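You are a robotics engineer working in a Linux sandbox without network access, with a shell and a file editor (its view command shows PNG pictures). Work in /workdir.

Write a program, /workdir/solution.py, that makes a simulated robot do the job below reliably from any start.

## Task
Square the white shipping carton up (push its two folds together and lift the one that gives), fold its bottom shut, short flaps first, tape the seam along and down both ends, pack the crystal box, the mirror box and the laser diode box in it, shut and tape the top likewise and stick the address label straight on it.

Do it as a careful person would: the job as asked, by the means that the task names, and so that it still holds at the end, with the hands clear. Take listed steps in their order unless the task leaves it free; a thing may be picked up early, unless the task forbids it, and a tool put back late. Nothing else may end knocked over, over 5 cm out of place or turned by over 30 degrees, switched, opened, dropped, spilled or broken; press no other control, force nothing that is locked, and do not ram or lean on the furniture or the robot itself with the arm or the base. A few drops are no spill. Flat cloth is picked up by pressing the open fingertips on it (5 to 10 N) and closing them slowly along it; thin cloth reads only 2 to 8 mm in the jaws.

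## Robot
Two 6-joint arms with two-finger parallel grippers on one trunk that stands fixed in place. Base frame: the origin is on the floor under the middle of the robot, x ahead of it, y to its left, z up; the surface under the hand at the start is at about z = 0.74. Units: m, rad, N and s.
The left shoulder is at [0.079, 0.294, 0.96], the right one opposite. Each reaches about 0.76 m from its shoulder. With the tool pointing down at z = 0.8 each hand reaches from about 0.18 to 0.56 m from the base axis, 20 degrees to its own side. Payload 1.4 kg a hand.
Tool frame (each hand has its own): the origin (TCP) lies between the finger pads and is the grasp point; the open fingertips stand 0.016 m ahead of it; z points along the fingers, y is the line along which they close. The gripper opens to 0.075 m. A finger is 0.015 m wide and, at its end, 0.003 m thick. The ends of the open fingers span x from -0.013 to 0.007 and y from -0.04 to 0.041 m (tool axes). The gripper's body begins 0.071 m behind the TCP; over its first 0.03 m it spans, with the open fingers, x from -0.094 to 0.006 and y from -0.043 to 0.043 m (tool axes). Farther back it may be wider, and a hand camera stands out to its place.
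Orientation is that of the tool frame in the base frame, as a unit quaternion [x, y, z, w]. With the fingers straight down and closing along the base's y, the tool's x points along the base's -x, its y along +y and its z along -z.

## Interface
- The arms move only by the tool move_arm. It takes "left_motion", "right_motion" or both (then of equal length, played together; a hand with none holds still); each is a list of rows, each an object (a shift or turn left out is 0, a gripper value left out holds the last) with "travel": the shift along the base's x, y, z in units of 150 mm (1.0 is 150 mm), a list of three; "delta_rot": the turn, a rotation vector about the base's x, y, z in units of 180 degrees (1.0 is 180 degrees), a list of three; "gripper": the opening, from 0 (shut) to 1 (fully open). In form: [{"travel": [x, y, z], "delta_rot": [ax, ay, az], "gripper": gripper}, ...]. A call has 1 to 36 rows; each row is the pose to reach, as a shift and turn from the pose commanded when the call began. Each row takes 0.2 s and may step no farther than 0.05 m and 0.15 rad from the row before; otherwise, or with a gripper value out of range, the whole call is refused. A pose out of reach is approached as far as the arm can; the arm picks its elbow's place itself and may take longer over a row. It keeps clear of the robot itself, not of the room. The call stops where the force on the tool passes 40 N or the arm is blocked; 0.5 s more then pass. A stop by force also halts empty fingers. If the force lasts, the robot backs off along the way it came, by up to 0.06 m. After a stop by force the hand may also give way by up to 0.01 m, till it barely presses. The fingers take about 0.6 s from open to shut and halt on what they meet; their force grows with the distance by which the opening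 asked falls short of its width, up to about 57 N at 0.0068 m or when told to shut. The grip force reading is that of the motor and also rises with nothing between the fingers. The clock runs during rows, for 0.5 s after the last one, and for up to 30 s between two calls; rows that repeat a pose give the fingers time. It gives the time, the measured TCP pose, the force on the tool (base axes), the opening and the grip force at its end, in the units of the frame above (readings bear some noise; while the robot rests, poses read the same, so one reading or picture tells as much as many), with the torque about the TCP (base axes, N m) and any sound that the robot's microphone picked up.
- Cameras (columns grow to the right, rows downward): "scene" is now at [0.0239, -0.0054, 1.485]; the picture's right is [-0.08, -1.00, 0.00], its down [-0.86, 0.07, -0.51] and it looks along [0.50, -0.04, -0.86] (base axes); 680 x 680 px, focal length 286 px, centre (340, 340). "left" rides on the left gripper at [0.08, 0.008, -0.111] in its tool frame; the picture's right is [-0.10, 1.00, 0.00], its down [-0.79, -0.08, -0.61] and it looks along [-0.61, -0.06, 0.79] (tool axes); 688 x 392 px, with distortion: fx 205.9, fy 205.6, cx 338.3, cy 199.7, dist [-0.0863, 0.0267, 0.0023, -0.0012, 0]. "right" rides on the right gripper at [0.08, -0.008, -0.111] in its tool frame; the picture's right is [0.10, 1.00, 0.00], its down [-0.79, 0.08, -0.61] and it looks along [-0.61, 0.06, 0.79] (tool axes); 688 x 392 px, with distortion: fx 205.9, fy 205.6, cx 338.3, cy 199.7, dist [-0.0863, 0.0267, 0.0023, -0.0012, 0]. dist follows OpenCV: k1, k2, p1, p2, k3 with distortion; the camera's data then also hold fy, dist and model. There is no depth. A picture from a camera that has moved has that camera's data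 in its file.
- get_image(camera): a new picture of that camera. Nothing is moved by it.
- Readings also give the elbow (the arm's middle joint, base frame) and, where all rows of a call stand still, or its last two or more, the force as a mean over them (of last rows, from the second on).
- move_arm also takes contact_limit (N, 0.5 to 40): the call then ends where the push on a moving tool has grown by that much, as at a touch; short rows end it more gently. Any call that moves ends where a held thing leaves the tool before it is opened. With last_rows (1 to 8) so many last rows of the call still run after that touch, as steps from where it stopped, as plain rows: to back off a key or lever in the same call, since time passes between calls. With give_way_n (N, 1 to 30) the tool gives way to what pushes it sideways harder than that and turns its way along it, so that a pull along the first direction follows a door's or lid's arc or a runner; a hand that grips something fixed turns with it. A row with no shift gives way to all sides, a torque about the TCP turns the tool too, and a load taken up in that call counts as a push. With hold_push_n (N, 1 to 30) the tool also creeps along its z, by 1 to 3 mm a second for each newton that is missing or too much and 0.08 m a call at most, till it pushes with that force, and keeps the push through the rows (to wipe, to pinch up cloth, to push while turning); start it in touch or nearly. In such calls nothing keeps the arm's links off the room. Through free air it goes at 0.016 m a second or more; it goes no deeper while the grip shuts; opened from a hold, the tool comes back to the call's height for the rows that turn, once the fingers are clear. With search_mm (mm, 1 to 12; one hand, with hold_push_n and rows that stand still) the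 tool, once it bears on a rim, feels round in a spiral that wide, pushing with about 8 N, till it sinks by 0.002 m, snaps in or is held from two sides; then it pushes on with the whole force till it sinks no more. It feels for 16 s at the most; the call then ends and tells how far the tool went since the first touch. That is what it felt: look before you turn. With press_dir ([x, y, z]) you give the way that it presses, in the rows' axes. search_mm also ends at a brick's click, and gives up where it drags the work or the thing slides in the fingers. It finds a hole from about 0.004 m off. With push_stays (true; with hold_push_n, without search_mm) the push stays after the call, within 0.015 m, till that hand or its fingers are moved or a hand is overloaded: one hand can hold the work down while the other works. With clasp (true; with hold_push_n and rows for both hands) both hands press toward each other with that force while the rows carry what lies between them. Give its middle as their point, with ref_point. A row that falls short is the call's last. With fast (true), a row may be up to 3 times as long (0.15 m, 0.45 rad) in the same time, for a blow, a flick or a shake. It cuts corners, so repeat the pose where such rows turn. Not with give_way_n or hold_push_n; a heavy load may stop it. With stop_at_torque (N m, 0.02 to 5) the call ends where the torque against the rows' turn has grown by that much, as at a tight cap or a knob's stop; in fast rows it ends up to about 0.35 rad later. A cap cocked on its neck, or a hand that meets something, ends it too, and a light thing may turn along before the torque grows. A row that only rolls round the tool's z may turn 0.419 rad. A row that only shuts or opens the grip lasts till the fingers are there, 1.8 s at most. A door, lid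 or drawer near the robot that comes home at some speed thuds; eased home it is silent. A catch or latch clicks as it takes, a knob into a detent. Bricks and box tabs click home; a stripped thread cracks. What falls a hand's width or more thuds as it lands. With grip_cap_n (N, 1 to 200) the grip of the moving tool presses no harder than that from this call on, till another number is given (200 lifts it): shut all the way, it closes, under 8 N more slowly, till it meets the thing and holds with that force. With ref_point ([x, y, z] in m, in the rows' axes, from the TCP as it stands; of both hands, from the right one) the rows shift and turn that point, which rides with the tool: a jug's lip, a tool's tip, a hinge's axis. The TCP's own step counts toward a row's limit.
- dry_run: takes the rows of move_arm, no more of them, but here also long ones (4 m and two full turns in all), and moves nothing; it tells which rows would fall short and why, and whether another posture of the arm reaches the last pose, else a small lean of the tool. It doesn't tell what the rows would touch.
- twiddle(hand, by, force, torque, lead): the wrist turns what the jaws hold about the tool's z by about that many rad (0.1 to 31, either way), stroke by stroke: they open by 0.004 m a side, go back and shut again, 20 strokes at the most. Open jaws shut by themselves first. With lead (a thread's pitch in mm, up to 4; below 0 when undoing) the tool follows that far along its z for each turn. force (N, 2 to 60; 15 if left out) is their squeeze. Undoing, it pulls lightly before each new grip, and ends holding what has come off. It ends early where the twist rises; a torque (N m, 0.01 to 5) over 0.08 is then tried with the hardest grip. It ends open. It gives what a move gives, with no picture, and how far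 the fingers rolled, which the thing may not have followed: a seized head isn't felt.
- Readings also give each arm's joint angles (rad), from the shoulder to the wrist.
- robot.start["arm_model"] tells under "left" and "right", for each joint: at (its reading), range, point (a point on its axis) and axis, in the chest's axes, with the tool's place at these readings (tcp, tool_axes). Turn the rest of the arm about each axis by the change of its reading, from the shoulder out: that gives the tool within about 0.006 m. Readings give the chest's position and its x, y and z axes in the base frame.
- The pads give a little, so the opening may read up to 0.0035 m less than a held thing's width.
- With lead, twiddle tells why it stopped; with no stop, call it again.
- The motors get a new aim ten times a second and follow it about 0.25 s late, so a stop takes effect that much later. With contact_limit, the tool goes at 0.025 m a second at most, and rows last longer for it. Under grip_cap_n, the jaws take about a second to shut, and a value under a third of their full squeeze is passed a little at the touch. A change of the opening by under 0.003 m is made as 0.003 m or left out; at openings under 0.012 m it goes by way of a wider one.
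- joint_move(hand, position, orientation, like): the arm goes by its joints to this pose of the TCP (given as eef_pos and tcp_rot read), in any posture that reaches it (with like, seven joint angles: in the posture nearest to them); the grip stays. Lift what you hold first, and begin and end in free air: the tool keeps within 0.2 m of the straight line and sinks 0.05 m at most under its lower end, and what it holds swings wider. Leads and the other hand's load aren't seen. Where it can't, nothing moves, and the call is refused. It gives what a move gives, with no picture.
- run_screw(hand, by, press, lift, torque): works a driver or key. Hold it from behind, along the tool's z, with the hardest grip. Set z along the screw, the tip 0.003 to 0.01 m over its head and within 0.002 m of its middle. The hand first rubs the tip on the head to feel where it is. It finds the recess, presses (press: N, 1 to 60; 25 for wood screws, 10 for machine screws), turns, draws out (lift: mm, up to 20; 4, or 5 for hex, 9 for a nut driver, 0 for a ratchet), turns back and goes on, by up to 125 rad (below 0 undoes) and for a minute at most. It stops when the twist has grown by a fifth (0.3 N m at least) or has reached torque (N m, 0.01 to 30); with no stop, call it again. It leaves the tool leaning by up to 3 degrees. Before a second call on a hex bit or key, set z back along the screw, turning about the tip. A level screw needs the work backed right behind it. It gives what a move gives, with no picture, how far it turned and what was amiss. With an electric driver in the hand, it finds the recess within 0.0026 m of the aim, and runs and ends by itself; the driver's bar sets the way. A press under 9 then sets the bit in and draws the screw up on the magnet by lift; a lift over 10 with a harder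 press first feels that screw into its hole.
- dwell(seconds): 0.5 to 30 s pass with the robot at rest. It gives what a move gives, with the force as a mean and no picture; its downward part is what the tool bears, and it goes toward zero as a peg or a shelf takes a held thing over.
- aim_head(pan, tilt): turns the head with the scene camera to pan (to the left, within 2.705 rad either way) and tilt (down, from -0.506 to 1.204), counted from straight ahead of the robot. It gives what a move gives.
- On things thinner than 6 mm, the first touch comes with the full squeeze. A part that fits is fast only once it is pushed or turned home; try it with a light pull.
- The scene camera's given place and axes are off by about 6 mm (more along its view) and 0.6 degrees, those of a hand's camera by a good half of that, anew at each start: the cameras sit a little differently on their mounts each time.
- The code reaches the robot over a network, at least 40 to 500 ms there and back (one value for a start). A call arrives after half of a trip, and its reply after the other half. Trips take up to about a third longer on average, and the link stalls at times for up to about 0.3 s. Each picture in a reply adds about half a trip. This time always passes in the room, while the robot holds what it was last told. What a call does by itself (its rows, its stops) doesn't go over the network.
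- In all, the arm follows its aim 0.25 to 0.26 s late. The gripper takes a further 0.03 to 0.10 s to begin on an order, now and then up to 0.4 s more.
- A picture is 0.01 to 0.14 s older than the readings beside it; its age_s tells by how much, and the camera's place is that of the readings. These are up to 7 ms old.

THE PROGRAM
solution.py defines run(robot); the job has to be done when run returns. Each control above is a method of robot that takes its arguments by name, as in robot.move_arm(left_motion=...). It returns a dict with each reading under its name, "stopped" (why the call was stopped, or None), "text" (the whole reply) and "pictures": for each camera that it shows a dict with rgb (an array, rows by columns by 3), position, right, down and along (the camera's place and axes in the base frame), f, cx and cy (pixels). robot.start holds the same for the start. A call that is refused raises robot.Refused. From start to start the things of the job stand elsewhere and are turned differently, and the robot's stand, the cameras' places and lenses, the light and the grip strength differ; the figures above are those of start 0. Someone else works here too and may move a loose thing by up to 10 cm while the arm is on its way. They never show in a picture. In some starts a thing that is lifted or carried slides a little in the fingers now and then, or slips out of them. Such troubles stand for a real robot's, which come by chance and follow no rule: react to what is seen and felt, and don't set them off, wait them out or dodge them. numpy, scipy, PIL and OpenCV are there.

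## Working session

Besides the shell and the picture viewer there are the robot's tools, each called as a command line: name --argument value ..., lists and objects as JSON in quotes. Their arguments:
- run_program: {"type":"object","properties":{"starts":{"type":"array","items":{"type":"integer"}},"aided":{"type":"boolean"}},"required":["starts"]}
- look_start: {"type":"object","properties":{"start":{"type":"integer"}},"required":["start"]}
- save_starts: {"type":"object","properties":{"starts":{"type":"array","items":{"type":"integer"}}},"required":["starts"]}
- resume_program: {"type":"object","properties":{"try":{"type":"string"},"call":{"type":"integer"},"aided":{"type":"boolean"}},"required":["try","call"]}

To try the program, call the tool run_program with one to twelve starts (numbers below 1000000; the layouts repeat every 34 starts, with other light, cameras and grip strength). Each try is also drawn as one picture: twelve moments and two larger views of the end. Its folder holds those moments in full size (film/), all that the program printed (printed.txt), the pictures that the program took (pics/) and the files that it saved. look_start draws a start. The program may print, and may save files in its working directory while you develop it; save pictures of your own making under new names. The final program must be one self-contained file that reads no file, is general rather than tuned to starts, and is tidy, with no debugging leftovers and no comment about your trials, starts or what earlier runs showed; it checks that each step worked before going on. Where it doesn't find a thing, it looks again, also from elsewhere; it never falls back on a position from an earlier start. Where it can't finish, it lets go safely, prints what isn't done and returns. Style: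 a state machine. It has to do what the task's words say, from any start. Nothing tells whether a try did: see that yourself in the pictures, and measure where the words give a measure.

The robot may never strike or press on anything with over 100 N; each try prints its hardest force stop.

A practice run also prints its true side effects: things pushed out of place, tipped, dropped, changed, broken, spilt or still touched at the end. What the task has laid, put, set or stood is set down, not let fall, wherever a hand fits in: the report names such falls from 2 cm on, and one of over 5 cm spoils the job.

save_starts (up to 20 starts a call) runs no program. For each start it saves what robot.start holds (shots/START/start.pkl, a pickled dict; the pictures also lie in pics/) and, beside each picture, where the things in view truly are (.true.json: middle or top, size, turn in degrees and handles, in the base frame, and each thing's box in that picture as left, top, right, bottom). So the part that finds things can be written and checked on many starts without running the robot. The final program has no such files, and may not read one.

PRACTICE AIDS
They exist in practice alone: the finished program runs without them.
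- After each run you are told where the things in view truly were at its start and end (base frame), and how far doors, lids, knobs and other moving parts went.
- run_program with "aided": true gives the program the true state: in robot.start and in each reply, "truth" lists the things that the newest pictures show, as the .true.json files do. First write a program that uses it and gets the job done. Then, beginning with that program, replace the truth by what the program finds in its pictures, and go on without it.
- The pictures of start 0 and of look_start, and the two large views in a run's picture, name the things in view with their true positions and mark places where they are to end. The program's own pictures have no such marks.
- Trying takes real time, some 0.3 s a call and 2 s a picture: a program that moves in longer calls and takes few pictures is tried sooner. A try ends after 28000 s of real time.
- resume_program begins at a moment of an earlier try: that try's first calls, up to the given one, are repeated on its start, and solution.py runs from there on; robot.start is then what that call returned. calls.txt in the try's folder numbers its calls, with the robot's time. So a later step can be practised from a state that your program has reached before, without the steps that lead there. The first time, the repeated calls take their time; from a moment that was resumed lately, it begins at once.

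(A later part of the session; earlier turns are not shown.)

```bash
cd /workdir; sed -n 268,306p src/62_setup.py; echo ------; cat src/50_hands.py src/60_job.py src/69_machine.py
```

```text
        target = self.short_of_feeder(target, FLAT_HALF + .008, -angle)
        angle = 0 if abs(angle) > 35 and flat.off(target) > .04 else np.clip(angle, -55, 55)

        def strokes(hand, angle, bias):
            s, across = SIDE[hand], rot(Z, self.spot.yaw + bias - angle / 2) @ Y
            across *= min(.15, (FLAT_HALF / (abs(across @ flat.R)[:2] + 1e-6)).min() - .025)
            tips = [flat.p + t * (target.p - flat.p) + rot(Z, t * angle) @ across * s + .006 * Z for t in np.linspace(0, 1, 6)]
            return [[raised(at(tips[0], R), .08, 0.)] + [at(tip, R) for tip in tips]
                    for R in (ori(-yaw * s, pitch) for yaw in (35, 55, 75, 90) for pitch in (10, 17, 25, 35, 45))]

        plan = max(((share * angle, bias) for share in (1, .6) for bias in (22, 10, 0, -10)),
                   key=lambda plan: min(.02, *(max(arms.margin(h, path) for path in strokes(h, *plan)) for h in HANDS)))
        paths = {h: arms.easiest(h, strokes(h, *plan)) for h in HANDS}
        arms.move(by_joints=True, **{h: path[:1] for h, path in paths.items()})
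        arms.move(.025, **{h: [raised(path[1], .02)] for h, path in paths.items()})
        arms.move(.008, **{h: [pushing(h, path[1], -4 * Z)] for h, path in paths.items()})
        arms.track(9., 2, .01, **{h: [(p + arms.pose(h)[0] - path[1][0], R) for p, R, _ in path[1:]] for h, path in paths.items()})
        arms.shift(.02, left=[.02 * Z, .08 * Z], right=[.02 * Z, .08 * Z])
        self.home()
        return self.slide_flat

    # ------------------------------------------------------------ setting the carton up

    def find_tube(self, or_flat=False):
        def find(view):
            tube = find_tube(view, self.spot, self.end == 'top')
            flat = find_flat(view) if or_flat and not tube else None
            return (Frame(*flat(0, FLAT_SHIFT)[:2], flat.yaw), 0) if flat else tube

        return self.search('lying carton', find, 'right')

    def find_carton(self, flaps):
        """The standing carton's frame at the height of its upper hinges."""
        loose = flaps.endswith('up') and self.end == 'bottom'
        self.carton, self.opening = self.search(
            'carton', lambda view: find_carton(view, self.carton, RIM[self.end], flaps, loose), 'right')
        return self.carton.raised(RIM[self.end])

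    def follow_carton(self, flaps):
------


# ---------------------------------------------------------------- handling

HOME = {'left': (np.array([.24, .31, 1.]), ori(0, 5)), 'right': (np.array([.22, -.48, 1.]), ori(-45, 5))}
LOOKOUTS = {hand: [(np.array([x, s * y - .1, z]), ori(s * yaw, pitch, s * roll)) for x, y, z, yaw, pitch, roll in (
    (.33, .3, .89, -45, 10, 0), (.35, .19, .9, -88, 45, 0), (.4, .12, .89, -40, 35, 60), (.33, .06, .92, 0, 5, 0),
    (.4, .12, .89, -40, 35, -70))] for hand, s in SIDE.items()}
SEARCH_POSES = {hand: [(np.array([x, s * y, .98]), ori(s * yaw, 0)) for x, y, yaw in poses] for hand, s, poses in (
    ('left', 1, ((.3, .25, 0), (.3, .15, -45))), ('right', -1, ((.3, .4, 0), (.2, .5, 70))))}


def raised(way, height, grip=None):
    return way[0] + height * Z, way[1], grip


def backed(way, distance, grip=None):
    return way[0] - distance * way[1][:, 2], way[1], grip


def leaning(hand, point, lean):
    """The turn that tips a hanging tool away from the hand's shoulder."""
    return rot(np.cross(point - shoulder(hand), Z), lean)


def moved(way, old, new):
    """The waypoint that stands to the new frame as this one does to the old."""
    return (new(old.local(way[0])), new.R @ old.R.T @ way[1], *way[2:])


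class Handling:
    """What the states of the job have in common: looking for things, taking them up and setting them down."""

    def __init__(self, robot):
        self.robot, self.arms = robot, Arms(robot)
        self.eyes, self.way_back = Eyes(robot, self.arms), {h: None for h in HANDS}

    def home(self, *hands):
        hands = hands or HANDS
        self.arms.move(.045, .14, by_joints=True, hold=1, **{h: [HOME[h]] for h in hands})
        self.arms.resync(*hands)

    def search(self, what, find, hand):
        """Looks for a thing with the scene camera, and then with the hand out of its way and with the hand's own."""
        found = find(self.eyes.look())
        for way in SEARCH_POSES[hand]:
            if found is None:
                self.arms.move(by_joints=True, hold=1, **{hand: [way]})
                found = find(self.eyes.look()) or find(self.eyes.look(hand))
                self.home(hand)
        if found is None:
            raise Failed(f'the {what} is not to be seen')
        return found

    def take(self, hand, what, parts, frame, grasp, width, squeeze, hover=.085):
        """Grips a thing from above, after a last look at it from there. Gives its frame and the grasp."""
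        arms = self.arms
        arms.move(by_joints=True, **{hand: [raised(grasp, hover + .05, OPEN)]})
        arms.move(hold=1, **{hand: [raised(grasp, hover)]})
        seen = refine(self.eyes.look(hand), parts, frame)
        if seen is None:
            raise Failed(f'the {what} is no longer where it was')
        grasp = moved(grasp, frame, seen)
        arms.move(.014, hold=1, **{hand: [raised(grasp, .04, min(width + .03, OPEN)), grasp]})
        if arms.miss(hand) > .016:
            raise Failed(f'something is in the way to the {what}')
        arms.fingers(hand, 0., squeeze)
        self.way_back[hand] = [raised(grasp, .12), raised(grasp, .03), grasp]
        self.check_hold(hand, what, width)
        arms.carrying = True
        return seen, grasp

    def check_hold(self, hand, what, width):
        if not .55 * width < self.arms.gap(hand) < width + .006:
            raise Failed(f'the {what} is not in the fingers')

    def let_go(self, hand, width, rise=.1):
        self.way_back[hand], self.arms.carrying = None, False
        self.arms.fingers(hand, min(width + .022, OPEN), 200)
        self.arms.shift(.025, **{hand: [.04 * Z, rise * Z]})

    def holds(self, hand):
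        return self.way_back[hand] is not None and self.arms.gap(hand) > .008

    def ease_off(self, hand):
        """Takes the load off a hand and draws it back and up, out of whatever it touches."""
        arms = self.arms
        if np.linalg.norm(arms.pose(hand)[0] - HOME[hand][0]) < .02:
            return
        arms.shift(.01, **{hand: [0 * Z]})
        if not self.holds(hand):
            self.way_back[hand] = None
            arms.fingers(hand, min(arms.gap(hand) + .012, OPEN), 200)
        back = .03 * Z - .04 * arms.pose(hand)[1][:, 2]
        arms.shift(.015, **{hand: [back * [0, 0, 1] if self.holds(hand) else back, back + .04 * Z]})

    def put_back(self, hand, after_stop=True):
        if self.holds(hand):
            self.arms.move(.025, .09, hold=1, **{hand: self.way_back[hand][:-1]})
            if after_stop:
                self.arms.resync(hand, within=.015)
            self.arms.move(.008, hold=1, **{hand: self.way_back[hand][-1:]})
            self.let_go(hand, self.arms.gap(hand))
        self.way_back[hand] = None
        self.arms.carrying = any(self.way_back.values())


# ---------------------------------------------------------------- the job

BOX_SQUEEZE = 13.
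HANDLE_WIDTH, HANDLE_GRASP = .022, np.array([.006, .002, .025])
GUN_WEIGHT, GUN_MIDDLE = 3.5, np.array([.13, .01, .03])
BESIDE = .16
MOST_ENTRIES, MOST_FAILURES = 16, 10
ROLLER, ROLLER_RADIUS = np.array([.2345, -.0325, .029]), .0125
SHUT_FINGERS = np.array([[x, side * np.interp(-z, (-.016, .02, .055), (.003, .0095, .027)), z] for side in (1, -1)
                         for z in np.arange(.016, -.04, -.004) for x in (.006, .9 * z - .024)])
HOLD_Y, ROLLING_FORCE = .075, 5.5
LEFT_TIP = np.array([0, OPEN / 2, .016])
RIM = {'bottom': .175, 'top': .103}
STANDS = {'bottom': (.005, .015), 'packing': (-.015, .035), 'top': (.02, -.035)}
BOX_DEPTH, FLOOR = .016, .008
LABEL_SHIFT = .028
# The heights and forces of one pat on the label.
PAT = ((.012, 0), (.002, 0), (0, 7), (0, 7), (.002, 0), (.012, 0))
# For each box: where along it the fingers take it; (x, y, pitch, slant) of the fingertips halfway in and on the floor.
PACKING = {'crystal box': (-.023, (.025, 0, 0, 18), (.04, .007, 0, 18)),
           'mirror box': (.007, (0, -.03, 14, 4), (-.004, -.059, 28, 0)),
           'laser diode box': (-.013, (-.005, -.002, 4, 5), (-.018, -.005, 6, 0))}


def on_fold(tube, opening, x, inward, above):
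    """A point near the fold that rises as the lying tube opens."""
    return tube(x, -LONG - .15 * cos(opening) + inward, .15 * sin(opening) + above)


def on_top(tube, opening, inward):
    """The left fingertip of the open right hand on the lying tube's top."""
    R = tube.R @ rot(X, np.interp(opening, (90, 110), (22, 6))) @ ori(0, 8)
    return at(on_fold(tube, opening, -.01, inward, .005), R, OPEN, LEFT_TIP)


def on_flap(outward, angle, r, off=0.):
    """The point r from the hinge of the flap on that side, bent in by the angle, and off its outer face."""
    hinge = abs(outward) @ [WIDE - .0015, LONG, 0]
    return outward * (hinge - r * sin(angle) + off * cos(angle)) + Z * (r * cos(angle) + off * sin(angle))


def over(rim, hand, point, tilt, grip=0., lean=0.):
    """The fingertips at a point of the carton, with the hand tilted toward its own end of the seam."""
    return at(rim(point), rim.R @ rot(Y, -lean) @ ori(-90 * SIDE[hand], tilt), grip, [.003, 0, .016])


def on_long_flap(rim, hand, angle, y, off=0.):
    """The shut fingertips on a long flap: the left on the near one, the right on the far one."""
    return over(rim, hand, on_flap(-SIDE[hand] * X, angle, .057, off + .004) + y * Y, 45)


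def flap_force(outward, angle):
    """The force that bends a flap, with a little more downward than it takes."""
    dip = max(angle, 35) + 8 * cos(angle)
    return abs(outward) @ [4.5, 3.2, 0] * np.interp(angle, (0, 25), (.3, 1)) * (-cos(dip) * outward - sin(dip) * Z)


def poke(rim, hand, angle, off=0., force=0.):
    """One fingertip on the short flap at the hand's end; it meets the upright flap at an angle at which it grips."""
    s, tilt, lean = SIDE[hand], np.interp(angle, (0, 20, 97), (28, 16, 15)), np.interp(angle, (0, 20, 97), (12, 16, 12))
    R = rim.R @ rot(Y, -lean) @ ori(-s * 90, tilt, -90 * s)
    tip = TIP + .022 * np.sign(R[:, 1] @ rim.R[:, 1] * s) * Y
    way = at(rim(on_flap(s * Y, angle, .056, off + .001) - .004 * X), R, .044, tip)
    return pushing(hand, way, force * rim.R @ [0, -s * cos(angle + 6), -sin(angle + 6)], tip)


def prop(rim, hand, off=0., force=0.):
    """The shut fingertips against the end wall at the hand's end."""
    s = SIDE[hand]
    way = at(rim(0, s * (LONG + off + .002), -.016 + max(off - .01, 0)), rim.R @ ori(-80 * s, 64, -90 * s), 0.)
    return pushing(hand, way, -s * force * rim.R[:, 1])


def peg(rim, hand, outward, off=0., depth=.028):
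    """The shut fingers hanging beside a wall, near the corner where they turn the carton to the left."""
    along = np.cross(Z, outward)
    point = rim((outward + along) * [WIDE, LONG, 0] - .022 * along - depth * Z)
    lean = np.interp(np.linalg.norm((point - shoulder(hand))[:2]), (.4, .56), (4, 34))
    R = leaning(hand, point, lean) @ ori(rim.yaw + heading(outward) - 90 * SIDE[hand])
    fingers = (SHUT_FINGERS - TIP) @ R.T @ rim.R
    return at(point + rim.R @ outward * (off - (fingers[fingers[:, 2] < depth] @ outward).min()), R, 0.)



    # ------------------------------------------------------------ the machine

    def recover(self):
        """Eases off, puts back what is still held (twice, if need be) and withdraws, so that a state can begin anew."""
        for hand in reversed(HANDS):
            for step in (self.ease_off, self.put_back, self.put_back, self.home):
                try:
                    step(hand)
                except (Failed, self.robot.Refused) as trouble:
                    print(f'{step.__name__}: {trouble}')

    def run(self):
        """Goes from state to state. After a trouble comes the failed state's check or remedy, or that state again."""
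        checks = {self.square_up: self.check_square, self.stand_up: self.check_standing, self.tape: self.check_tape,
                  self.tip_over: self.check_tipped, self.pack: self.check_packing, self.stick_label: self.check_label,
                  self.fold_short_flaps: self.spread_flaps}
        state, entries, failures = self.survey, {}, {}
        while state:
            key = state.__name__, self.end, self.strips, len(self.boxes)
            entries[key] = entries.get(key, 0) + 1
            if entries[key] > MOST_ENTRIES or failures.get(key, 0) > MOST_FAILURES:
                return print(f'Not done: {key[0]} ({self.end}) and all that follows it.')
            try:
                state = state()
            except (Failed, self.robot.Refused, ValueError, cv2.error) as trouble:
                print(f'{key[0]}: {trouble}')
                failures[key] = failures.get(key, 0) + 1
                self.recover()
                state = checks.get(state, state)


def run(robot):
    Job(robot).run()
```

```bash
cd /workdir; grep -n "def " src/64_tape.py; sed -n '/def pack/,/def return_gun/p' src/64_tape.py; cat src/10_kin.py; grep -n "GUN\b\|_GUN\|GUN_SHAPE\|BOXES\|PACKING\|BOX_" src/40_things.py
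```

```text
3:    def hold_down(self, rim, z=.004, grip=.04, lean=0., force=(0, 0, -9)):
7:    def brace(self, rim, off=0., force=(0, 0, 0)):
12:    def take_brace(self, rim):
16:    def shut_flaps(self, rim):
20:        def tip(hand, angle, off=0.):
32:    def roller(self, rim, point, lean, force=(0, 0, 0)):
39:    def bearing_gun(self, way):
42:    def sight_gun(self):
50:    def roll(self, rim, inward, points, lean):
71:    def tape(self):
101:    def check_tape(self):
114:    def turn_carton(self):
134:    def tip_over(self):
139:        def carried(*steps):
155:    def check_tipped(self):
163:    def pack(self):
195:    def check_packing(self):
210:    def return_gun(self):
216:    def take_label(self):
223:        def brightness():
245:    def stick_label(self):
252:        def holding(y, z, grip=None):
255:        def patting(y, z, grip=None, force=0.):
273:    def label_place(rim):
276:    def check_label(self):
    def pack(self):
        """Sets the next box down on the carton's floor."""
        name = next(n for n in PACKING if n in self.boxes)
        arms, (along, halfway, (x, y, pitch, slant)), width = self.arms, PACKING[name], BOXES[name][1][1]
        self.carton_at('packing', 'up', .012)
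        solids = [(self.carton, standing_parts(RIM['top'], 'up')[0].corners)]
        grasp, room = self.box_grasp(name, pitch, [along], solids)
        log('    room', room)
        if room < 0:
            self.set_aside(name, solids)
            grasp, _ = self.box_grasp(name, pitch, [along], solids)
        _, grasp = self.take_box(name, grasp)
        arms.move(.025, left=[raised(grasp, .06)])
        self.find_carton('up')
        over_it = in_carton(self.carton, 0, .02, .25, 27, 15)
        way_in = in_carton(self.carton, *halfway[:2], .1, *halfway[2:])
        down = in_carton(self.carton, x, y, FLOOR + self.boxes[name].size[2] - BOX_DEPTH + width / 2 * sin(slant), pitch, slant)
        beside = in_carton(self.carton, -.04, .22, .245, 27, 15)
        self.way_back['left'].insert(0, beside)
        arms.move(.03, by_joints=True, left=[beside, over_it])
        self.check_hold('left', name, width)
        self.way_back['left'][:0] = [way_in, over_it]
        arms.move(.012, .06, left=[way_in])
        arms.track(3., 0, .008, .05, left=[way_in, raised(down, .04), raised(down, .012)])
        arms.move(.005, hold=1, left=[pushing('left', down, -1.5 * Z)])
        if arms.pose('left')[0][2] - down[0][2] > .045:
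            raise Failed(f'the {name} does not go down into the carton')
        self.way_back['left'], arms.carrying = None, False
        arms.move(.005, hold=3, squeeze=200, left=[(down[0] + (arms.pose('left')[0] - down[0]) * Z, down[1], width + .01)])
        arms.move(.012, .06, left=[raised(down, .045), way_in, over_it])
        return self.check_packing

    def check_packing(self):
        """Looks into the carton; the boxes that don't show there are still to be packed."""
        if self.arms.point('left', TIP)[1] > self.carton.p[1] + LONG:
            self.find_carton('up')
        self.arms.move(.03, by_joints=True, hold=1, left=[in_carton(self.carton, -.01, .06, .245, 30, 15), in_carton(self.carton, -.01, -.03, .225, 36, 15)])
        views = [self.eyes.look('left')]
        self.arms.move(.03, by_joints=True, left=[in_carton(self.carton, -.04, .2, .24, 27, 15)])
        self.home('left')
        views.append(self.eyes.look())
        self.boxes = {name: box for name, box in self.boxes.items()
                      if not any(shows_inside(view, self.carton, name) for view in views)}
        return self.pack if self.boxes else self.fold_short_flaps

    # ------------------------------------------------------------ finishing

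    def return_gun(self):

# ---------------------------------------------------------------- the arms' geometry

HANDS = ('left', 'right')
SIDE = {'left': 1., 'right': -1.}
OTHER = {'left': 'right', 'right': 'left'}
LIMITS = np.array([[-2.5, 2.5], [-1.536, 2.059], [.464, 3.054], [-1.536, 1.536], [-1.536, 1.536], [-2.059, 2.059]])
STIFFNESS = np.array([80., 80., 80., 6.3, 6.3, 6.3])
UPPER_ARM, FOREARM, WRIST, ELBOW_SET = .264, .25224, .074, .24018
STRETCH = .513
WRIST_TO_TCP = np.array([.044, 0, .1662])
OPEN = .075
TIP = np.array([0, 0, .016])
MOST_ROWS = 36


def shoulder(hand):
    return np.array([.06, .3 * SIDE[hand], .96])


def joints(hand, p, R):
    """The six joint angles for a tool pose. Where it is too far, the elbow reads less than straight."""
    w = p - R @ WRIST_TO_TCP - shoulder(hand)
    swing = np.arctan2(w[1], w[0])
    c, s = np.cos(swing), np.sin(swing)
    A = np.array([[c, s, 0], [-s, c, 0], [0, 0, 1]]) @ R
    dip = np.arctan2(-A[2, 2], A[0, 2])
    u, v = np.hypot(w[0], w[1]) - .02 - WRIST * np.cos(dip), w[2] + WRIST * np.sin(dip)
    far = np.hypot(u, v)
    d = np.clip(far, .03, STRETCH)
    lift = np.pi / 2 - np.arctan2(v, u) - np.arccos((UPPER_ARM ** 2 + d * d - FOREARM ** 2) / (2 * UPPER_ARM * d))
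    bend = np.pi - np.arccos((UPPER_ARM ** 2 + FOREARM ** 2 - d * d) / (2 * UPPER_ARM * FOREARM)) + ELBOW_SET
    under = np.array([-np.sin(dip), 0, -np.cos(dip)])
    return np.array([swing, lift, bend - 10 * max(far - STRETCH, 0), dip - lift - bend + np.pi / 2,
                     np.arcsin(np.clip(A[1, 2], -1, 1)), np.arctan2(-under @ A[:, 1], under @ A[:, 0])])


def tool_pose(hand, q):
    """The tool pose at these joint angles."""
    swing, lift, bend, pitch, yaw, roll = q
    dip, fore = pitch + lift + bend - np.pi / 2, lift + bend - ELBOW_SET
    u = .02 + UPPER_ARM * np.sin(lift) + FOREARM * np.sin(fore) + WRIST * np.cos(dip)
    v = UPPER_ARM * np.cos(lift) + FOREARM * np.cos(fore) - WRIST * np.sin(dip)
    A = turn(swing * Z)
    R = A @ turn((np.pi / 2 + dip) * Y) @ turn(-yaw * X) @ turn(roll * Z)
    return shoulder(hand) + A @ [u, 0, v] + R @ WRIST_TO_TCP, R


def sag(hand, p, R, point, force):
    """How far the soft joints give at a pose under a force on a point of the tool."""
    q = joints(hand, p, R)
    p, R = tool_pose(hand, q)
    torque = np.zeros(6)
    for i, nudge in enumerate(1e-4 * np.eye(6)):
        p1, R1 = tool_pose(hand, q + nudge)
        torque[i] = (p1 + R1 @ R.T @ (point - p) - point) @ force / 1e-4
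    return torque / STIFFNESS


def at(point, R, grip=None, local=TIP):
    """The waypoint that brings a point of the tool to a place."""
    return np.asarray(point, float) - R @ np.asarray(local, float), R, grip

8:BOXES = {'mirror box': ('red', (.05, .05, .035)), 'laser diode box': ('blue', (.065, .045, .03)),
18:GUN_SHAPE = block((-.06, .25), (-.045, .085), (0, .058))
21:GUN = [Part(block((-.058, .07), (-.008, .012), (.013, .041)), 'red', 'not red'),
24:OVERTURNED_GUN = [Part(block((-.058, .058), (-.012, .008), (.015, .043)), 'red', 'not red'),
48:                    for shape in (GUN[0].corners, disc(.13, .029, .056, (.006, .054))))
190:    colour, (length, width, height) = BOXES[name]
203:    return view.share(BOXES[name][0], carton(spread(WIDE - .008, LONG - .011, (.02, .035), 28))) > .004
209:    for parts in (GUN, OVERTURNED_GUN, *map(gun_on_edge, (22, 35, -52))):
```

```bash
cd /workdir; python3 dev/proof.py 174_; cat /tmp/c.py
```

```text
import sys,pickle; sys.path.insert(0,'/workdir'); sys.path.insert(0,'/workdir/dev')
import final_3 as S, numpy as np
from final_3 import *
class R:
    start=pickle.load(open('/workdir/shots/5000/start.pkl','rb'))
    def dry_run(s,**k): return {}
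J=Job(R())
M=pickle.load(open('/workdir/runs/175_start237/memo.pkl','rb'))[-1]
J.arms.error=M['arms']['error']
for k in ('label','table_end','spot'): setattr(J,k,Frame(*M['job'][k][1:]))
B={n:Box(Frame(*v[1:4]),v[4],v[5]) for n,v in M['job']['boxes'].items()}; J.boxes=dict(B)
print({n:b.pose.round(3) for n,b in B.items()},J.table_end.pose,J.spot.pose)
J.find_box=lambda n:B[n]
c=J.stand('packing'); sol=[(c,standing_parts(RIM['top'],'up')[0].corners)]
for n in B:
    for a in ((PACKING[n][2][2],[PACKING[n][0]]),(8,(0,.03,-.03))):
        g,room=J.box_grasp(n,*a,sol); print(n,a,round(room,4),round(J.arms.margin('left',[g,raised(g,.06)]),3),[round(clearance([g],[(o,o.corners)]),3) for o in B.values()],round(clearance([g],sol),3),np.linalg.norm((B[n].p-shoulder('left'))[:2]).round(3))
```

View /tmp/t.png

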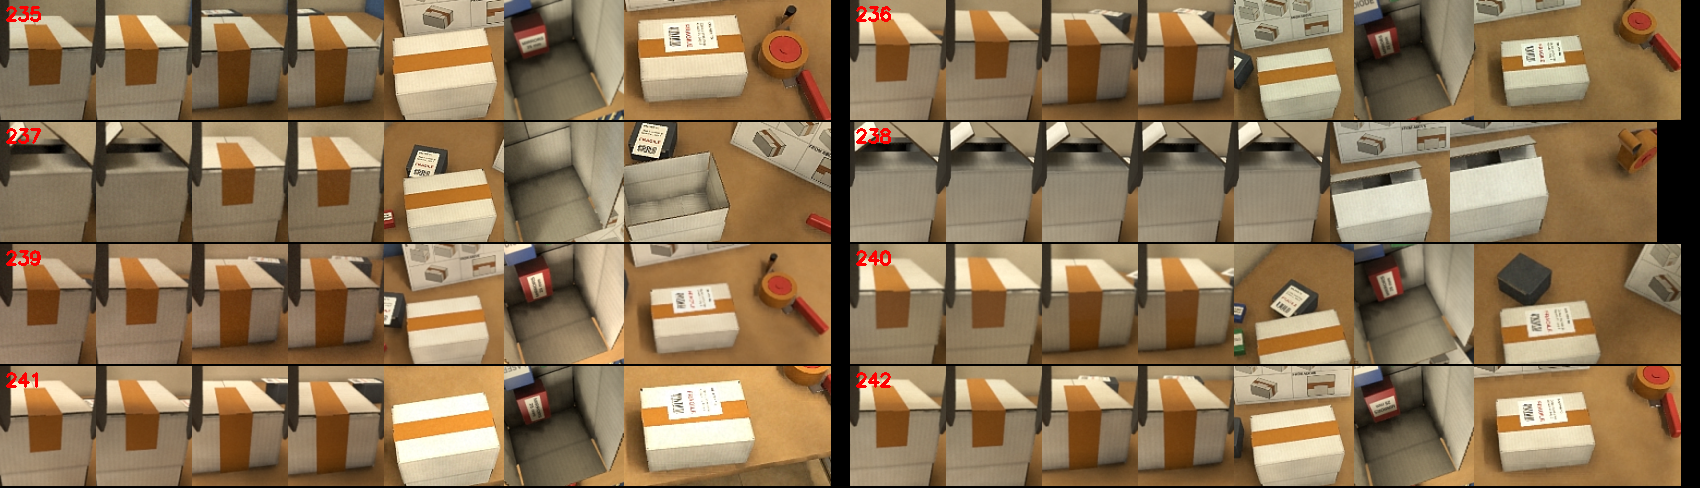

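```bash
cd /workdir; sed -n 1,60p src/40_things.py; sed -n 180,232p src/40_things.py; grep -n "def clearance" -A22 src/30_view.py src/40_things.py src/10_kin.py src/00_base.py | head -60; grep -n "def free_table" -A22 src/*.py
```

```text
# ---------------------------------------------------------------- the things

PLATFORM = block((-.0705, .1555), .4047, (.893,))
BODY = [(Frame(0, 0, 0, 0), block((-.1, .172), .43, (0, .857)))]
LONG, WIDE, WALL, FLAP = .1115, .078, .051, .075
BOXES = {'mirror box': ('red', (.05, .05, .035)), 'laser diode box': ('blue', (.065, .045, .03)),
         'crystal box': ('green', (.085, .04, .035))}
FLAT_HALF, FLAT_SHIFT = np.array([.1268, .1833]), .0745
FLAT = [Part(block(*FLAT_HALF, (.0075,)) - block(0, FLAT_HALF[1], (0,))[:, 1:2] * .016 * Z, 'white', 'wood')]
FINGERS = [np.array([[.005, -.001, .016], [.005, .0025, .016], [-.035, 0, -.02], [.006, .0095, -.02]]) * [1, side, 1]
           + side * OPEN / 2 * Y for side in (1, -1)]
HAND_LINE = np.array([(.095, 0, -.1), (.095, .02, -.1), (.006, .043, -.1), (.006, .064, -.055), (.006, .05, -.02), (.007, .041, .016),
                      (-.013, .041, .016), (-.045, .04, -.02), (-.07, .042, -.045), (-.094, .043, -.071), (-.094, 0, -.071)])
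HAND_SHAPE = np.concatenate([np.linspace(HAND_LINE[:-1], HAND_LINE[1:], 5).reshape(-1, 3) * [1, side, 1] for side in (1, -1)])
CAMERA_SHAPE = np.array([[x, y, z] for x, z in ((.097, -.098), (.118, -.122), (.085, -.15)) for y in (-.03, 0, .03)])
GUN_SHAPE = block((-.06, .25), (-.045, .085), (0, .058))
FEEDER_SHAPE = block((-.06, .085), .06, (0, .076))
ROOM_WALL = block((.01, 1), 1, (0, 1))
GUN = [Part(block((-.058, .07), (-.008, .012), (.013, .041)), 'red', 'not red'),
       Part(disc(.13, .029, .039, (.05,)), 'red', 'not red')]
GUN_PLATE = np.array([[.058, .012, .055], [.058, -.04, .055], [.155, -.04, .055], [.232, .035, .055]])
OVERTURNED_GUN = [Part(block((-.058, .058), (-.012, .008), (.015, .043)), 'red', 'not red'),
                  Part(GUN_PLATE, 'grey', 'not grey')]
LABEL_HALF, LABEL_HEIGHT = np.array([.057, .038]), .075
FEEDER = [Part(block((-.06, .055), LABEL_HALF[1], (LABEL_HEIGHT,)), 'white', 'not white'),
          Part(block((-.025, .083), .059, (0, .071)), 'dark', 'wood', block(*LABEL_HALF + .007, (LABEL_HEIGHT,)))]


def box_parts(colour, size):
    corners = block(size[0] / 2, size[1] / 2, (0, size[2]))
    return [Part(corners, colour, 'not ' + colour), Part(corners, 'not wood', 'wood')]


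class Box(Frame):
    """One of the small boxes, with its length, width and height as it lies."""

    def __init__(self, frame, colour, size):
        super().__init__(*frame.pose)
        self.size, self.parts = size, box_parts(colour, size)
        self.corners = self.parts[0].corners


def gun_on_edge(pitch):
    """The tape gun's handle and roll as it stands on the roll, its nose raised by pitch and its plate toward -y."""
    handle, roll = ((shape - [.13, .029, .029]) @ (rot(Y, -pitch) @ rot(X, -90)).T
                    for shape in (GUN[0].corners, disc(.13, .029, .056, (.006, .054))))
    shift = .056 * Z - handle.mean(0) * X
    return [Part(handle + shift, 'red', 'not red'), Part(roll + shift, 'tape', 'not tape')]


def lying_parts(bottom_shut):
    """The carton on a long wall; once its bottom is shut, that end is toward +x."""
    return [Part(block((-WALL - FLAP, WALL + (.003 if bottom_shut else FLAP)), LONG, (.002, 2 * WIDE - .002)), 'white', 'wood')]


def standing_parts(rim, flaps):
    """The carton with its upper hinges at height rim; its upper flaps are 'up', 'long ones up', 'loose' or 'shut'."""
    body, whole = block(WIDE, LONG, (0, rim)), block(WIDE, LONG, (0, rim + FLAP))

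    parts = standing_parts(rim, flaps)
    start, _ = view.locate(parts, near, .13, range(-42, 43, 6), .008, 3.)
    values, share = max((fit([(view, parts, place)], [*start.pose, a], [.03, .03, 15, 20], (8, 6, 4, 2.5))
                         for a in ((60, 75, 90) if loose else (90,))), key=lambda fitted: fitted[1])
    return (Frame(*values[:3]), values[3]) if share > .3 else None


def find_box(view, name, gun):
    """A box that stands upright, or else one that has fallen on its side or end."""
    colour, (length, width, height) = BOXES[name]
    places = [Frame(*point[:2], 0) for area, point in view.patches(colour, TABLE + .7 * height, 2e-4, ['left'])
              if area < 2 * length * width and np.linalg.norm(gun.local(point) * [.45, 1, 0] - [.025, .01, 0]) > .06][:5]
    for size in ((length, width, height), (length, height, width), (width, height, length)):
        found = [view.locate(box_parts(colour, size), place, .03, range(0, 180, 10), .004, 1.5) for place in places]
        frame, share = max(found, key=lambda f: f[1], default=(None, 0))
        if share > .45:
            return Box(frame, colour, size)
    return None


def shows_inside(view, carton, name):
    """Whether a box's colour shows through the opening of the upright carton."""
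    return view.share(BOXES[name][0], carton(spread(WIDE - .008, LONG - .011, (.02, .035), 28))) > .004


def find_gun(view):
    """The middle of the tape gun's handle, with x toward its head, and the parts that it shows."""
    best, most = None, .45
    for parts in (GUN, OVERTURNED_GUN, *map(gun_on_edge, (22, 35, -52))):
        for _, point in view.patches('red', TABLE + parts[0].corners[:, 2].mean() + .012, .0012)[:3]:
            frame, share = view.locate(parts, Frame(*point[:2], 0), .05, range(0, 360, 8), .007, 2.)
            if share > most:
                best, most = (frame, parts), share
        if most > .78:
            break
    return best


def find_label(view):
    """The label on its feeder, with x from its free end into the feeder."""
    found = [view.locate(FEEDER, Frame(*point[:2], 0), .03, range(0, 360, 8), .005, 2.)
             for area, point in view.patches('white', TABLE + LABEL_HEIGHT, .002) if area < .015][:5]
    frame, share = max(found, key=lambda f: f[1], default=(None, 0))
    return frame if share > .45 else None


def refine(view, parts, frame):
    """The frame of a thing expected at about this one, or None if it isn't there. Glare may wash its colour out."""
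    within = max(.025, .4 * np.ptp(parts[0].corners[:, 0]))
    for shown in (parts, [Part(part.corners, 'not wood', 'any') for part in parts]):
        pose, share = fit([(view, shown, lambda v: Frame(*v))], frame.pose, [.015, .015, 8], (14, 8, 4, 2.5))
        if share > .35 and Frame(*pose).off(frame) < .025:
src/40_things.py:288:def clearance(path, solids):
src/40_things.py-289-    """How far the open hand stays from solids, each a frame and its corners, at the waypoints of a path."""
src/40_things.py-290-    shape = HAND_SHAPE if solids is BODY else np.r_[HAND_SHAPE, CAMERA_SHAPE]
src/40_things.py-291-    points = np.concatenate([p + shape @ R.T for p, R, *_ in path])
src/40_things.py-292-    return min((np.maximum(corners.min(0) - frame.local(points), frame.local(points) - corners.max(0)).max(1).min()
src/40_things.py-293-                for frame, corners in solids), default=1.)
src/40_things.py:270:def free_table(view, movable):
src/40_things.py-271-    """Gives a function that tells how far points are from the table's edges and from whatever stands on it.
src/40_things.py-272-
src/40_things.py-273-    What lies within the movable sets of corners counts as bare table.
src/40_things.py-274-    """
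src/40_things.py-275-    bare = bare_table(view)
src/40_things.py-276-    x, y = np.meshgrid(np.arange(-.4, 1., .005), np.arange(-1., .8, .005), indexing='ij')
src/40_things.py-277-    grid = np.stack([x, y, np.full_like(x, TABLE)], -1)
src/40_things.py-278-    pixels = np.clip(view.px(grid).round().astype(int), 0, np.array(bare.shape[::-1]) - 1)
src/40_things.py-279-    table = cv2.fillConvexPoly(np.zeros_like(bare), cv2.convexHull(cv2.findNonZero(bare)), 1)
src/40_things.py-280-    for corners in movable:
src/40_things.py-281-        hull = cv2.convexHull(view.px(corners).astype(np.int32))
src/40_things.py-282-        cv2.polylines(cv2.fillConvexPoly(bare, hull, 1), [hull], True, 1, 18)
src/40_things.py-283-    bare = cv2.morphologyEx(bare, cv2.MORPH_CLOSE, np.ones((5, 5))) & table
src/40_things.py-284-    distance = .005 * cv2.distanceTransform(bare[pixels[..., 1], pixels[..., 0]], cv2.DIST_L2, 5)
src/40_things.py-285-    return lambda points: sample(distance, ((np.reshape(points, (-1, 3)) - grid[0, 0]) / .005)[:, 1::-1])
src/40_things.py-286-
src/40_things.py-287-
src/40_things.py-288-def clearance(path, solids):
src/40_things.py-289-    """How far the open hand stays from solids, each a frame and its corners, at the waypoints of a path."""
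src/40_things.py-290-    shape = HAND_SHAPE if solids is BODY else np.r_[HAND_SHAPE, CAMERA_SHAPE]
src/40_things.py-291-    points = np.concatenate([p + shape @ R.T for p, R, *_ in path])
src/40_things.py-292-    return min((np.maximum(corners.min(0) - frame.local(points), frame.local(points) - corners.max(0)).max(1).min()
```

```bash
cd /workdir; ls runs/174_start237/pics | grep scene | tail -22 | tr '\n' ' '; ls runs/174_start238/pics | grep scene | tail -14 | tr '\n' ' '; cat runs/174_start237/printed.txt | head -20; cat runs/174_start238/printed.txt | head; python3 - <<'E'
import cv2,glob,numpy as np
a=sorted(glob.glob('runs/174_start237/pics/*scene.png')); b=sorted(glob.glob('runs/174_start238/pics/*scene.png'))
import re
pick=[p for p in a if 560<=int(re.findall(r'/(\d+)_',p)[-1])<=570][:1]
ims=[cv2.imread(a[1]),cv2.imread(pick[0]),cv2.imread(b[-1])]
cv2.imwrite('/tmp/t.png',np.hstack([i[100:560] for i in ims]))
print(a[1],pick,b[-1])
E
```

```text
661_scene.json 661_scene.png 664_scene.json 664_scene.png 669_scene.json 669_scene.png 670_scene.json 670_scene.png 671_scene.json 671_scene.png 674_scene.json 674_scene.png 679_scene.json 679_scene.png 680_scene.json 680_scene.png 681_scene.json 681_scene.png 684_scene.json 684_scene.png 689_scene.json 689_scene.png 389_scene.json 389_scene.png 393_scene.json 393_scene.png 403_scene.json 403_scene.png 404_scene.json 404_scene.png 408_scene.json 408_scene.png 418_scene.json 418_scene.png 419_scene.json 419_scene.png square_up: the arm was stopped (stopped in row 9 (left hand): the force on the tool passed its limit at 40 N (the readings are from after the stop); the commanded pose is now the measured one)
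tape: the tape gun had to be dragged within reach
tape: the tape gun is no longer where it was
pack: the left hand cannot reach there
pack: the left hand cannot reach there
pack: the left hand cannot reach there
pack: the left hand cannot reach there
pack: the left hand cannot reach there
pack: the left hand cannot reach there
pack: the left hand cannot reach there
pack: the left hand cannot reach there
pack: the left hand cannot reach there
pack: the left hand cannot reach there
pack: the left hand cannot reach there
Not done: pack (top) and all that follows it.
tape: the arm was stopped (stopped in row 29 (right hand): the held thing left the tool; the commanded pose is now the measured one)
tape: something is in the way to the tape gun
tape: something is in the way to the tape gun
tape: something is in the way to the tape gun
tape: something is in the way to the tape gun
tape: something is in the way to the tape gun
tape: something is in the way to the tape gun
tape: something is in the way to the tape gun
tape: something is in the way to the tape gun
tape: something is in the way to the tape gun
runs/174_start237/pics/003_scene.png ['runs/174_start237/pics/565_scene.png'] runs/174_start238/pics/419_scene.png
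```

View /tmp/t.png

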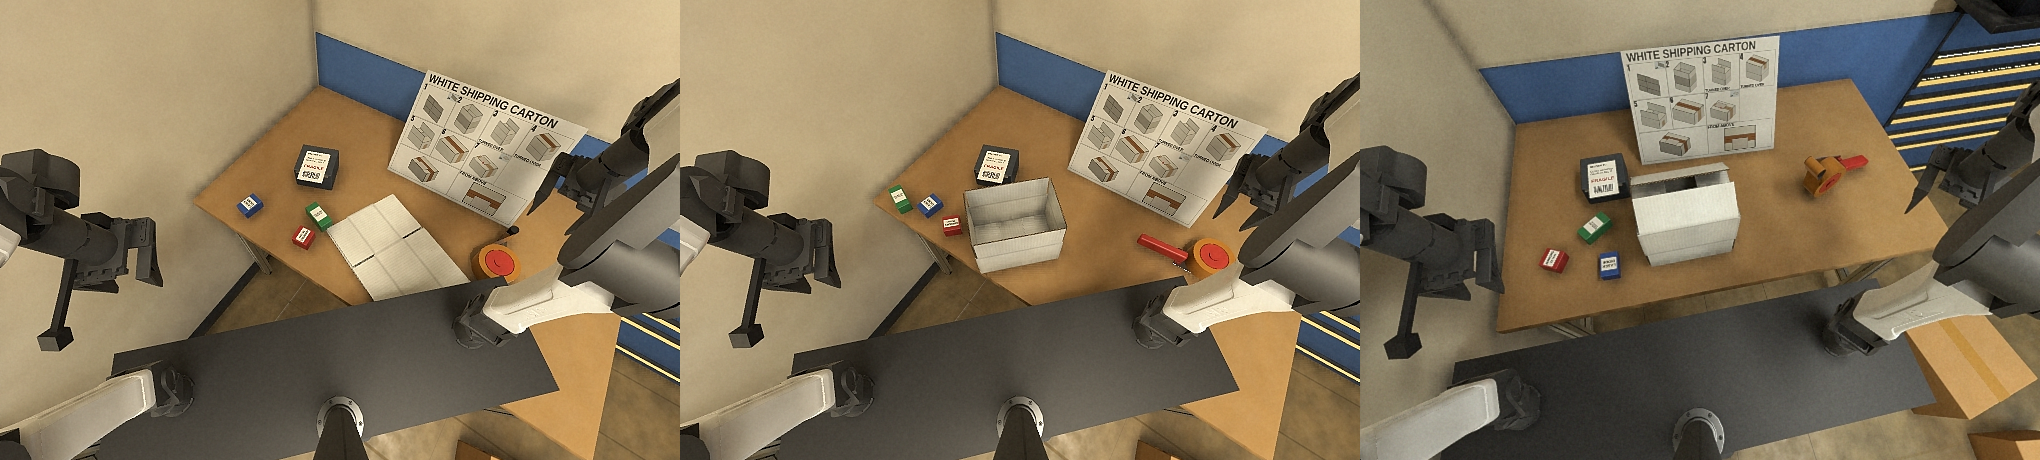

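```bash
cd /workdir; ls dev | tr '\n' ' '; cat dev/harness.py; sed -n '/^class View/,/def px/p' src/30_view.py; sed -n '/^class Eyes/,/def true_scene/p' src/30_view.py; ls -d runs/*/memo.pkl | wc -l
```

```text
aid.py b.sh build.py cal1.py cal2.py cam.py cm.py core.py dr.sh dv.py e1.py e10.py e11.py e12.py e13.py e14.py e15.py e16.py e17.py e18.py e19.py e2.py e20.py e21.py e3.py e4.py e5.py e6.py e7.py e8.py e9.py ed.py ends.py fb.py fc.py fc2.py feed.sh ff.sh final_1.py final_2.py final_3.py flip.py fmt.py gun.py harness.py hc.py hc10.py hc2.py hc3.py hc4.py hc5.py hc6.py hc7.py hc8.py hc9.py held.py held2.py k.py k1.py keep.py kl.py lay.py lg.sh lib.py mk.sh mkr.sh mock.py mock_extra.py pf.py pk.py post.py proof.py pv.py r1.py roll.sh s1.py s2.py scan.sh sf.sh shear.py sheet.py spots.py src_166 src_final3 sum.sh t.py tables.pkl tables.py tile.py tp.py unused.py vt.py wall.py x1.py zl.py 

# ======== development harness (not in the final program)
import pickle as _pk, base64 as _b64, traceback as _tb, sys as _sys
_LOG = open('log.txt', 'w'); _MEM = []; _T = {}; _J = [None]; _N = [0]; _H = ['']
def log(*a): print(*a, file=_LOG, flush=True)
def _trs():
    T = {k.replace('white shipping ', ''): v for k, v in _T.items()}; o = ''
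    if 'carton' in T: t = T['carton']; o += f"C{t['centre']} y{t['yaw']:.0f} t{t['tilt']}"
    A = {k.split()[1][:2] + k.split()[2][0]: t['now'] for k, t in T.items() if 'now' in t}
    if 'carton right wall' in T and 'carton' in T and abs(T['carton right wall']['centre'][2] - t['centre'][2]) > .001: o += f" rz{T['carton right wall']['centre'][2]}"
    if 'baw' in A: o += f" w{180 - A['baw']:.0f}"
    if 'address label' in T and 'label' in _who(): t = T['address label']; return f"L{t['centre']} y{t['yaw']} t{t.get('tilt')} " + o[:22]
    for k in sorted(A, key=lambda k: k[::-1]):
        if k[2] != 'w' and abs(A[k]) > 2.5 and not (_J[0].end == 'top' and k[2] == 'b' and abs(A[k] - 90) < 2): o += f' {k}={A[k]:.0f}'
    return o
def _trc():
    t = _T.get('white shipping carton')
    if not t: return ''
    c = np.array(t['centre']); yaw = t['yaw'] + 90
    if t['tilt'] > 45: c = c + rot(Z, yaw) @ [.0765, 0, 0]
    return f"T({c[0]:.3f},{c[1]:.3f},{yaw:.1f})"
def _ff(f): return 'None' if f is None else f'({f.p[0]:.3f},{f.p[1]:.3f},{f.yaw:.1f})'
_USUAL = {'stopped', 'text', 'heard', 'truth', 'pictures'}
class _Rob:
    def __init__(s, r): s.r = r; s.start = r.start; s.Refused = r.Refused; s.t = r.start['time_s']
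    def __getattr__(s, k):
        f = getattr(s.r, k)
        def g(**kw):
            o = f(**kw); _N[0] += 1; s.t = o.get('time_s', s.t)
            _H[0] += str(o.get('heard', '') or '')
            if k == 'dry_run': log('   dry', [str(v)[:90] for kk, v in o.items() if 'short' in kk])
            if k == 'move_arm':
                _odd = {kk: str(v)[:200] for kk, v in o.items() if kk not in _USUAL and kk not in s.start and v and 'allow a turn' not in kk and 'mean force' not in kk}
                if _odd and not o['stopped']: log('   ODD', _odd)
                if o['stopped']: log('   STOP', {kk: v for kk, v in o.items() if kk not in ('text', 'truth', 'pictures', 'arm_model')})
                _w = [round(float(np.linalg.norm(o[h + '_wrist_force']))) for h in HANDS]
                if max(_w) > 26: log('   W', _w, [np.round(o[h + '_wrist_force']).astype(int).tolist() for h in HANDS])
            for t in o.get('truth') or ():
                if t['name'] in ('leaflet', 'label feeder') and t['name'] in _T and (np.linalg.norm(np.subtract(t['centre'], _T[t['name']]['centre'])) > .0015 or abs(t['yaw'] - _T[t['name']]['yaw']) > 1): log('   MOVED', t['name'], t['centre'], t['yaw'], _who())
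            if o.get('truth'): _T.update({t['name']: t for t in o['truth']})
            if k == 'move_arm' and MOST_ROWS < 36 and 'red tape gun' in _T:
                p, R = np.array(o['right_eef_pos']), Rotation.from_quat(o['right_tcp_rot']).as_matrix(); t = _T['red tape gun']
                log('     H', round(s.t, 1), np.round(p, 3), np.round(R.T @ (np.array(t['centre']) - p) * 1e3), t['centre'], t.get('tilt'), o['right_finger_gap'], o['right_grip_force'], o.get('heard', ''))
            if k == 'get_image' and KEEP: _PICS.append(dict(t=s.t, cam=kw['camera'], pic=o['pictures'][kw['camera']], truth=dict(_T), who=_who(), read={k: v for k, v in _J[0].arms.last.items() if k.startswith(('left_', 'right_'))}))
            return o
        return g
_PICS = []
def _who():
    f = _sys._getframe(2); L = []
    while f:
        if isinstance(f.f_locals.get('self'), Handling) and f.f_code.co_name not in ('run', 'w'): L.append(f'{f.f_code.co_name}:{f.f_lineno}')
        f = f.f_back
    return '<'.join(L[:2])
_mv = Arms.move
def _move(s, *a, **k):
    _H[0] = ''
    try: _mv(s, *a, **k)
    finally:
        o = f'  {_N[0]} [{s.robot.t:.0f}] {_who()}'
        for h in HANDS:
            if h in k:
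                p, R = s.pose(h); g = s.goal[h]
                o += f" {h[0]} e{np.round((p - g[0]) * 1e3).astype(int).tolist()} a{np.degrees(np.linalg.norm(rotvec(R @ g[1].T))):.0f} F{np.round(s.push(h)).astype(int).tolist()} g{s.gap(h) * 1e3:.0f} m{np.degrees(s.margin(h, [g])):.0f}"
                lag = (s.aim[h][0] - s.reading(h)[0]) * 1e3
                if np.linalg.norm(lag) > 46: o += f' LAG{np.linalg.norm(lag):.0f}'
        if s.carrying:
            for n, t in _T.items():
                for h in HANDS:
                    if _J[0].way_back[h] and ('gun' in n) == (h == 'right') and 'carton' not in n and 'label' not in n:
                        p, R = s.pose(h); c = R.T @ (np.array(t['centre']) - p)
                        if np.linalg.norm(c) < (.15 if h == 'right' else .04): o += f" H{np.round(c * 1e3).astype(int).tolist()} gf{s.last[h + '_grip_force']:.0f}"
        log(o.replace(', ', ','), _H[0], s.last['stopped'] or '', '|', _trs())
        for kk, vv in s.last.items():
            if 'out of reach' in kk: log('   OOR', kk[:5], vv, [(np.round(s.reading(h)[0], 3).tolist(), np.round(s.last[h + '_joint angles'], 2).tolist()) for h in HANDS if h in kk])
Arms.move = _move
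def _spy(name):
    f = globals()[name]
    def w(*a, **k):
        o = f(*a, **k); log('  ?', name, *[x for x in a if isinstance(x, (str, int, float))], _ff(o) if o is None or isinstance(o, Frame) else (_ff(o[0]), np.round(o[1], 1).tolist() if np.isscalar(o[1]) else o[1] is GUN), _trc()); return o
    globals()[name] = w
for _n in [n for n in list(globals()) if n.startswith('find_') or n == 'refine']: _spy(_n)
def _wrap_state(name):
    f = getattr(Job, name)
    def w(self):
        _MEM.append(dict(call=_N[0], state=name, job={k: (('F', *v.pose) if isinstance(v, Frame) else {n: ('B', *b.pose, BOXES[n][0], b.size) for n, b in v.items()} if k == 'boxes' else v) for k, v in vars(self).items() if k not in ('robot', 'arms', 'eyes', 'survey')},
                         arms={k: v for k, v in vars(self.arms).items() if k not in ('robot', 'last')}, eyes={k: v for k, v in vars(self.eyes).items() if k not in ('robot', 'arms')}))
        _MEM[-1] = _pk.loads(_pk.dumps(_MEM[-1])); _pk.dump(_MEM, open('memo.pkl', 'wb'))
        log(f'== {name} {self.end} call {_N[0]} t {self.robot.t:.0f} |', _trs())
        if STOP and name == STOP[0] and self.end == STOP[1] and self.strips >= STOP[2] and len(_MEM) > 1: return None
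        try: return f(self)
        except Exception as e: log('!!', name, repr(e)); raise
    w.__name__ = name; setattr(Job, name, w)
for _n in STATES: _wrap_state(_n)
def run(robot):
    j = _J[0] = Job(_Rob(robot))
    if RESUME:
        m = _pk.loads(_b64.b64decode(RESUME)); _N[0] = m['call']; un = lambda v: Frame(*v[1:]) if isinstance(v, tuple) and isinstance(v[0], str) else {n: Box(Frame(*b[1:4]), *(b[4:] or BOXES[n])) if n in BOXES else b for n, b in v.items()} if isinstance(v, dict) else v
        vars(j).update({k: un(v) for k, v in m['job'].items()}); vars(j.arms).update(m['arms']); vars(j.eyes).update(m['eyes']); j.survey = getattr(j, m['state'])
    try: j.run()
    except Exception: log(_tb.format_exc()); print(_tb.format_exc()[-600:])
    log('END', _trs(), {h: np.round(np.r_[np.degrees(e[:6]), e[6:] * 1e3], 1).tolist() for h, e in j.arms.error.items()})
    if KEEP: _pk.dump(_PICS, open('pics.pkl', 'wb'))
class View:
    """A picture with its camera."""

    def __init__(self, shot, p, R):
        self.shot, self.rgb, self.p, self.R = shot, np.asarray(shot['rgb'], np.float32), p, R
        self.focal = np.array([shot['f'], shot.get('fy', shot['f'])], float)
        self.centre = np.array([shot['cx'], shot['cy']], float) - .5
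        self.dist = np.array(shot.get('dist', np.zeros(5)), float)
        self.colours = {}

    def as_from(self, p, R):
        """Moves points so that they show in this view as they would from another place and axes."""
        return lambda points: self.p + (points - p) @ R @ self.R.T

    def px(self, points):
201
```

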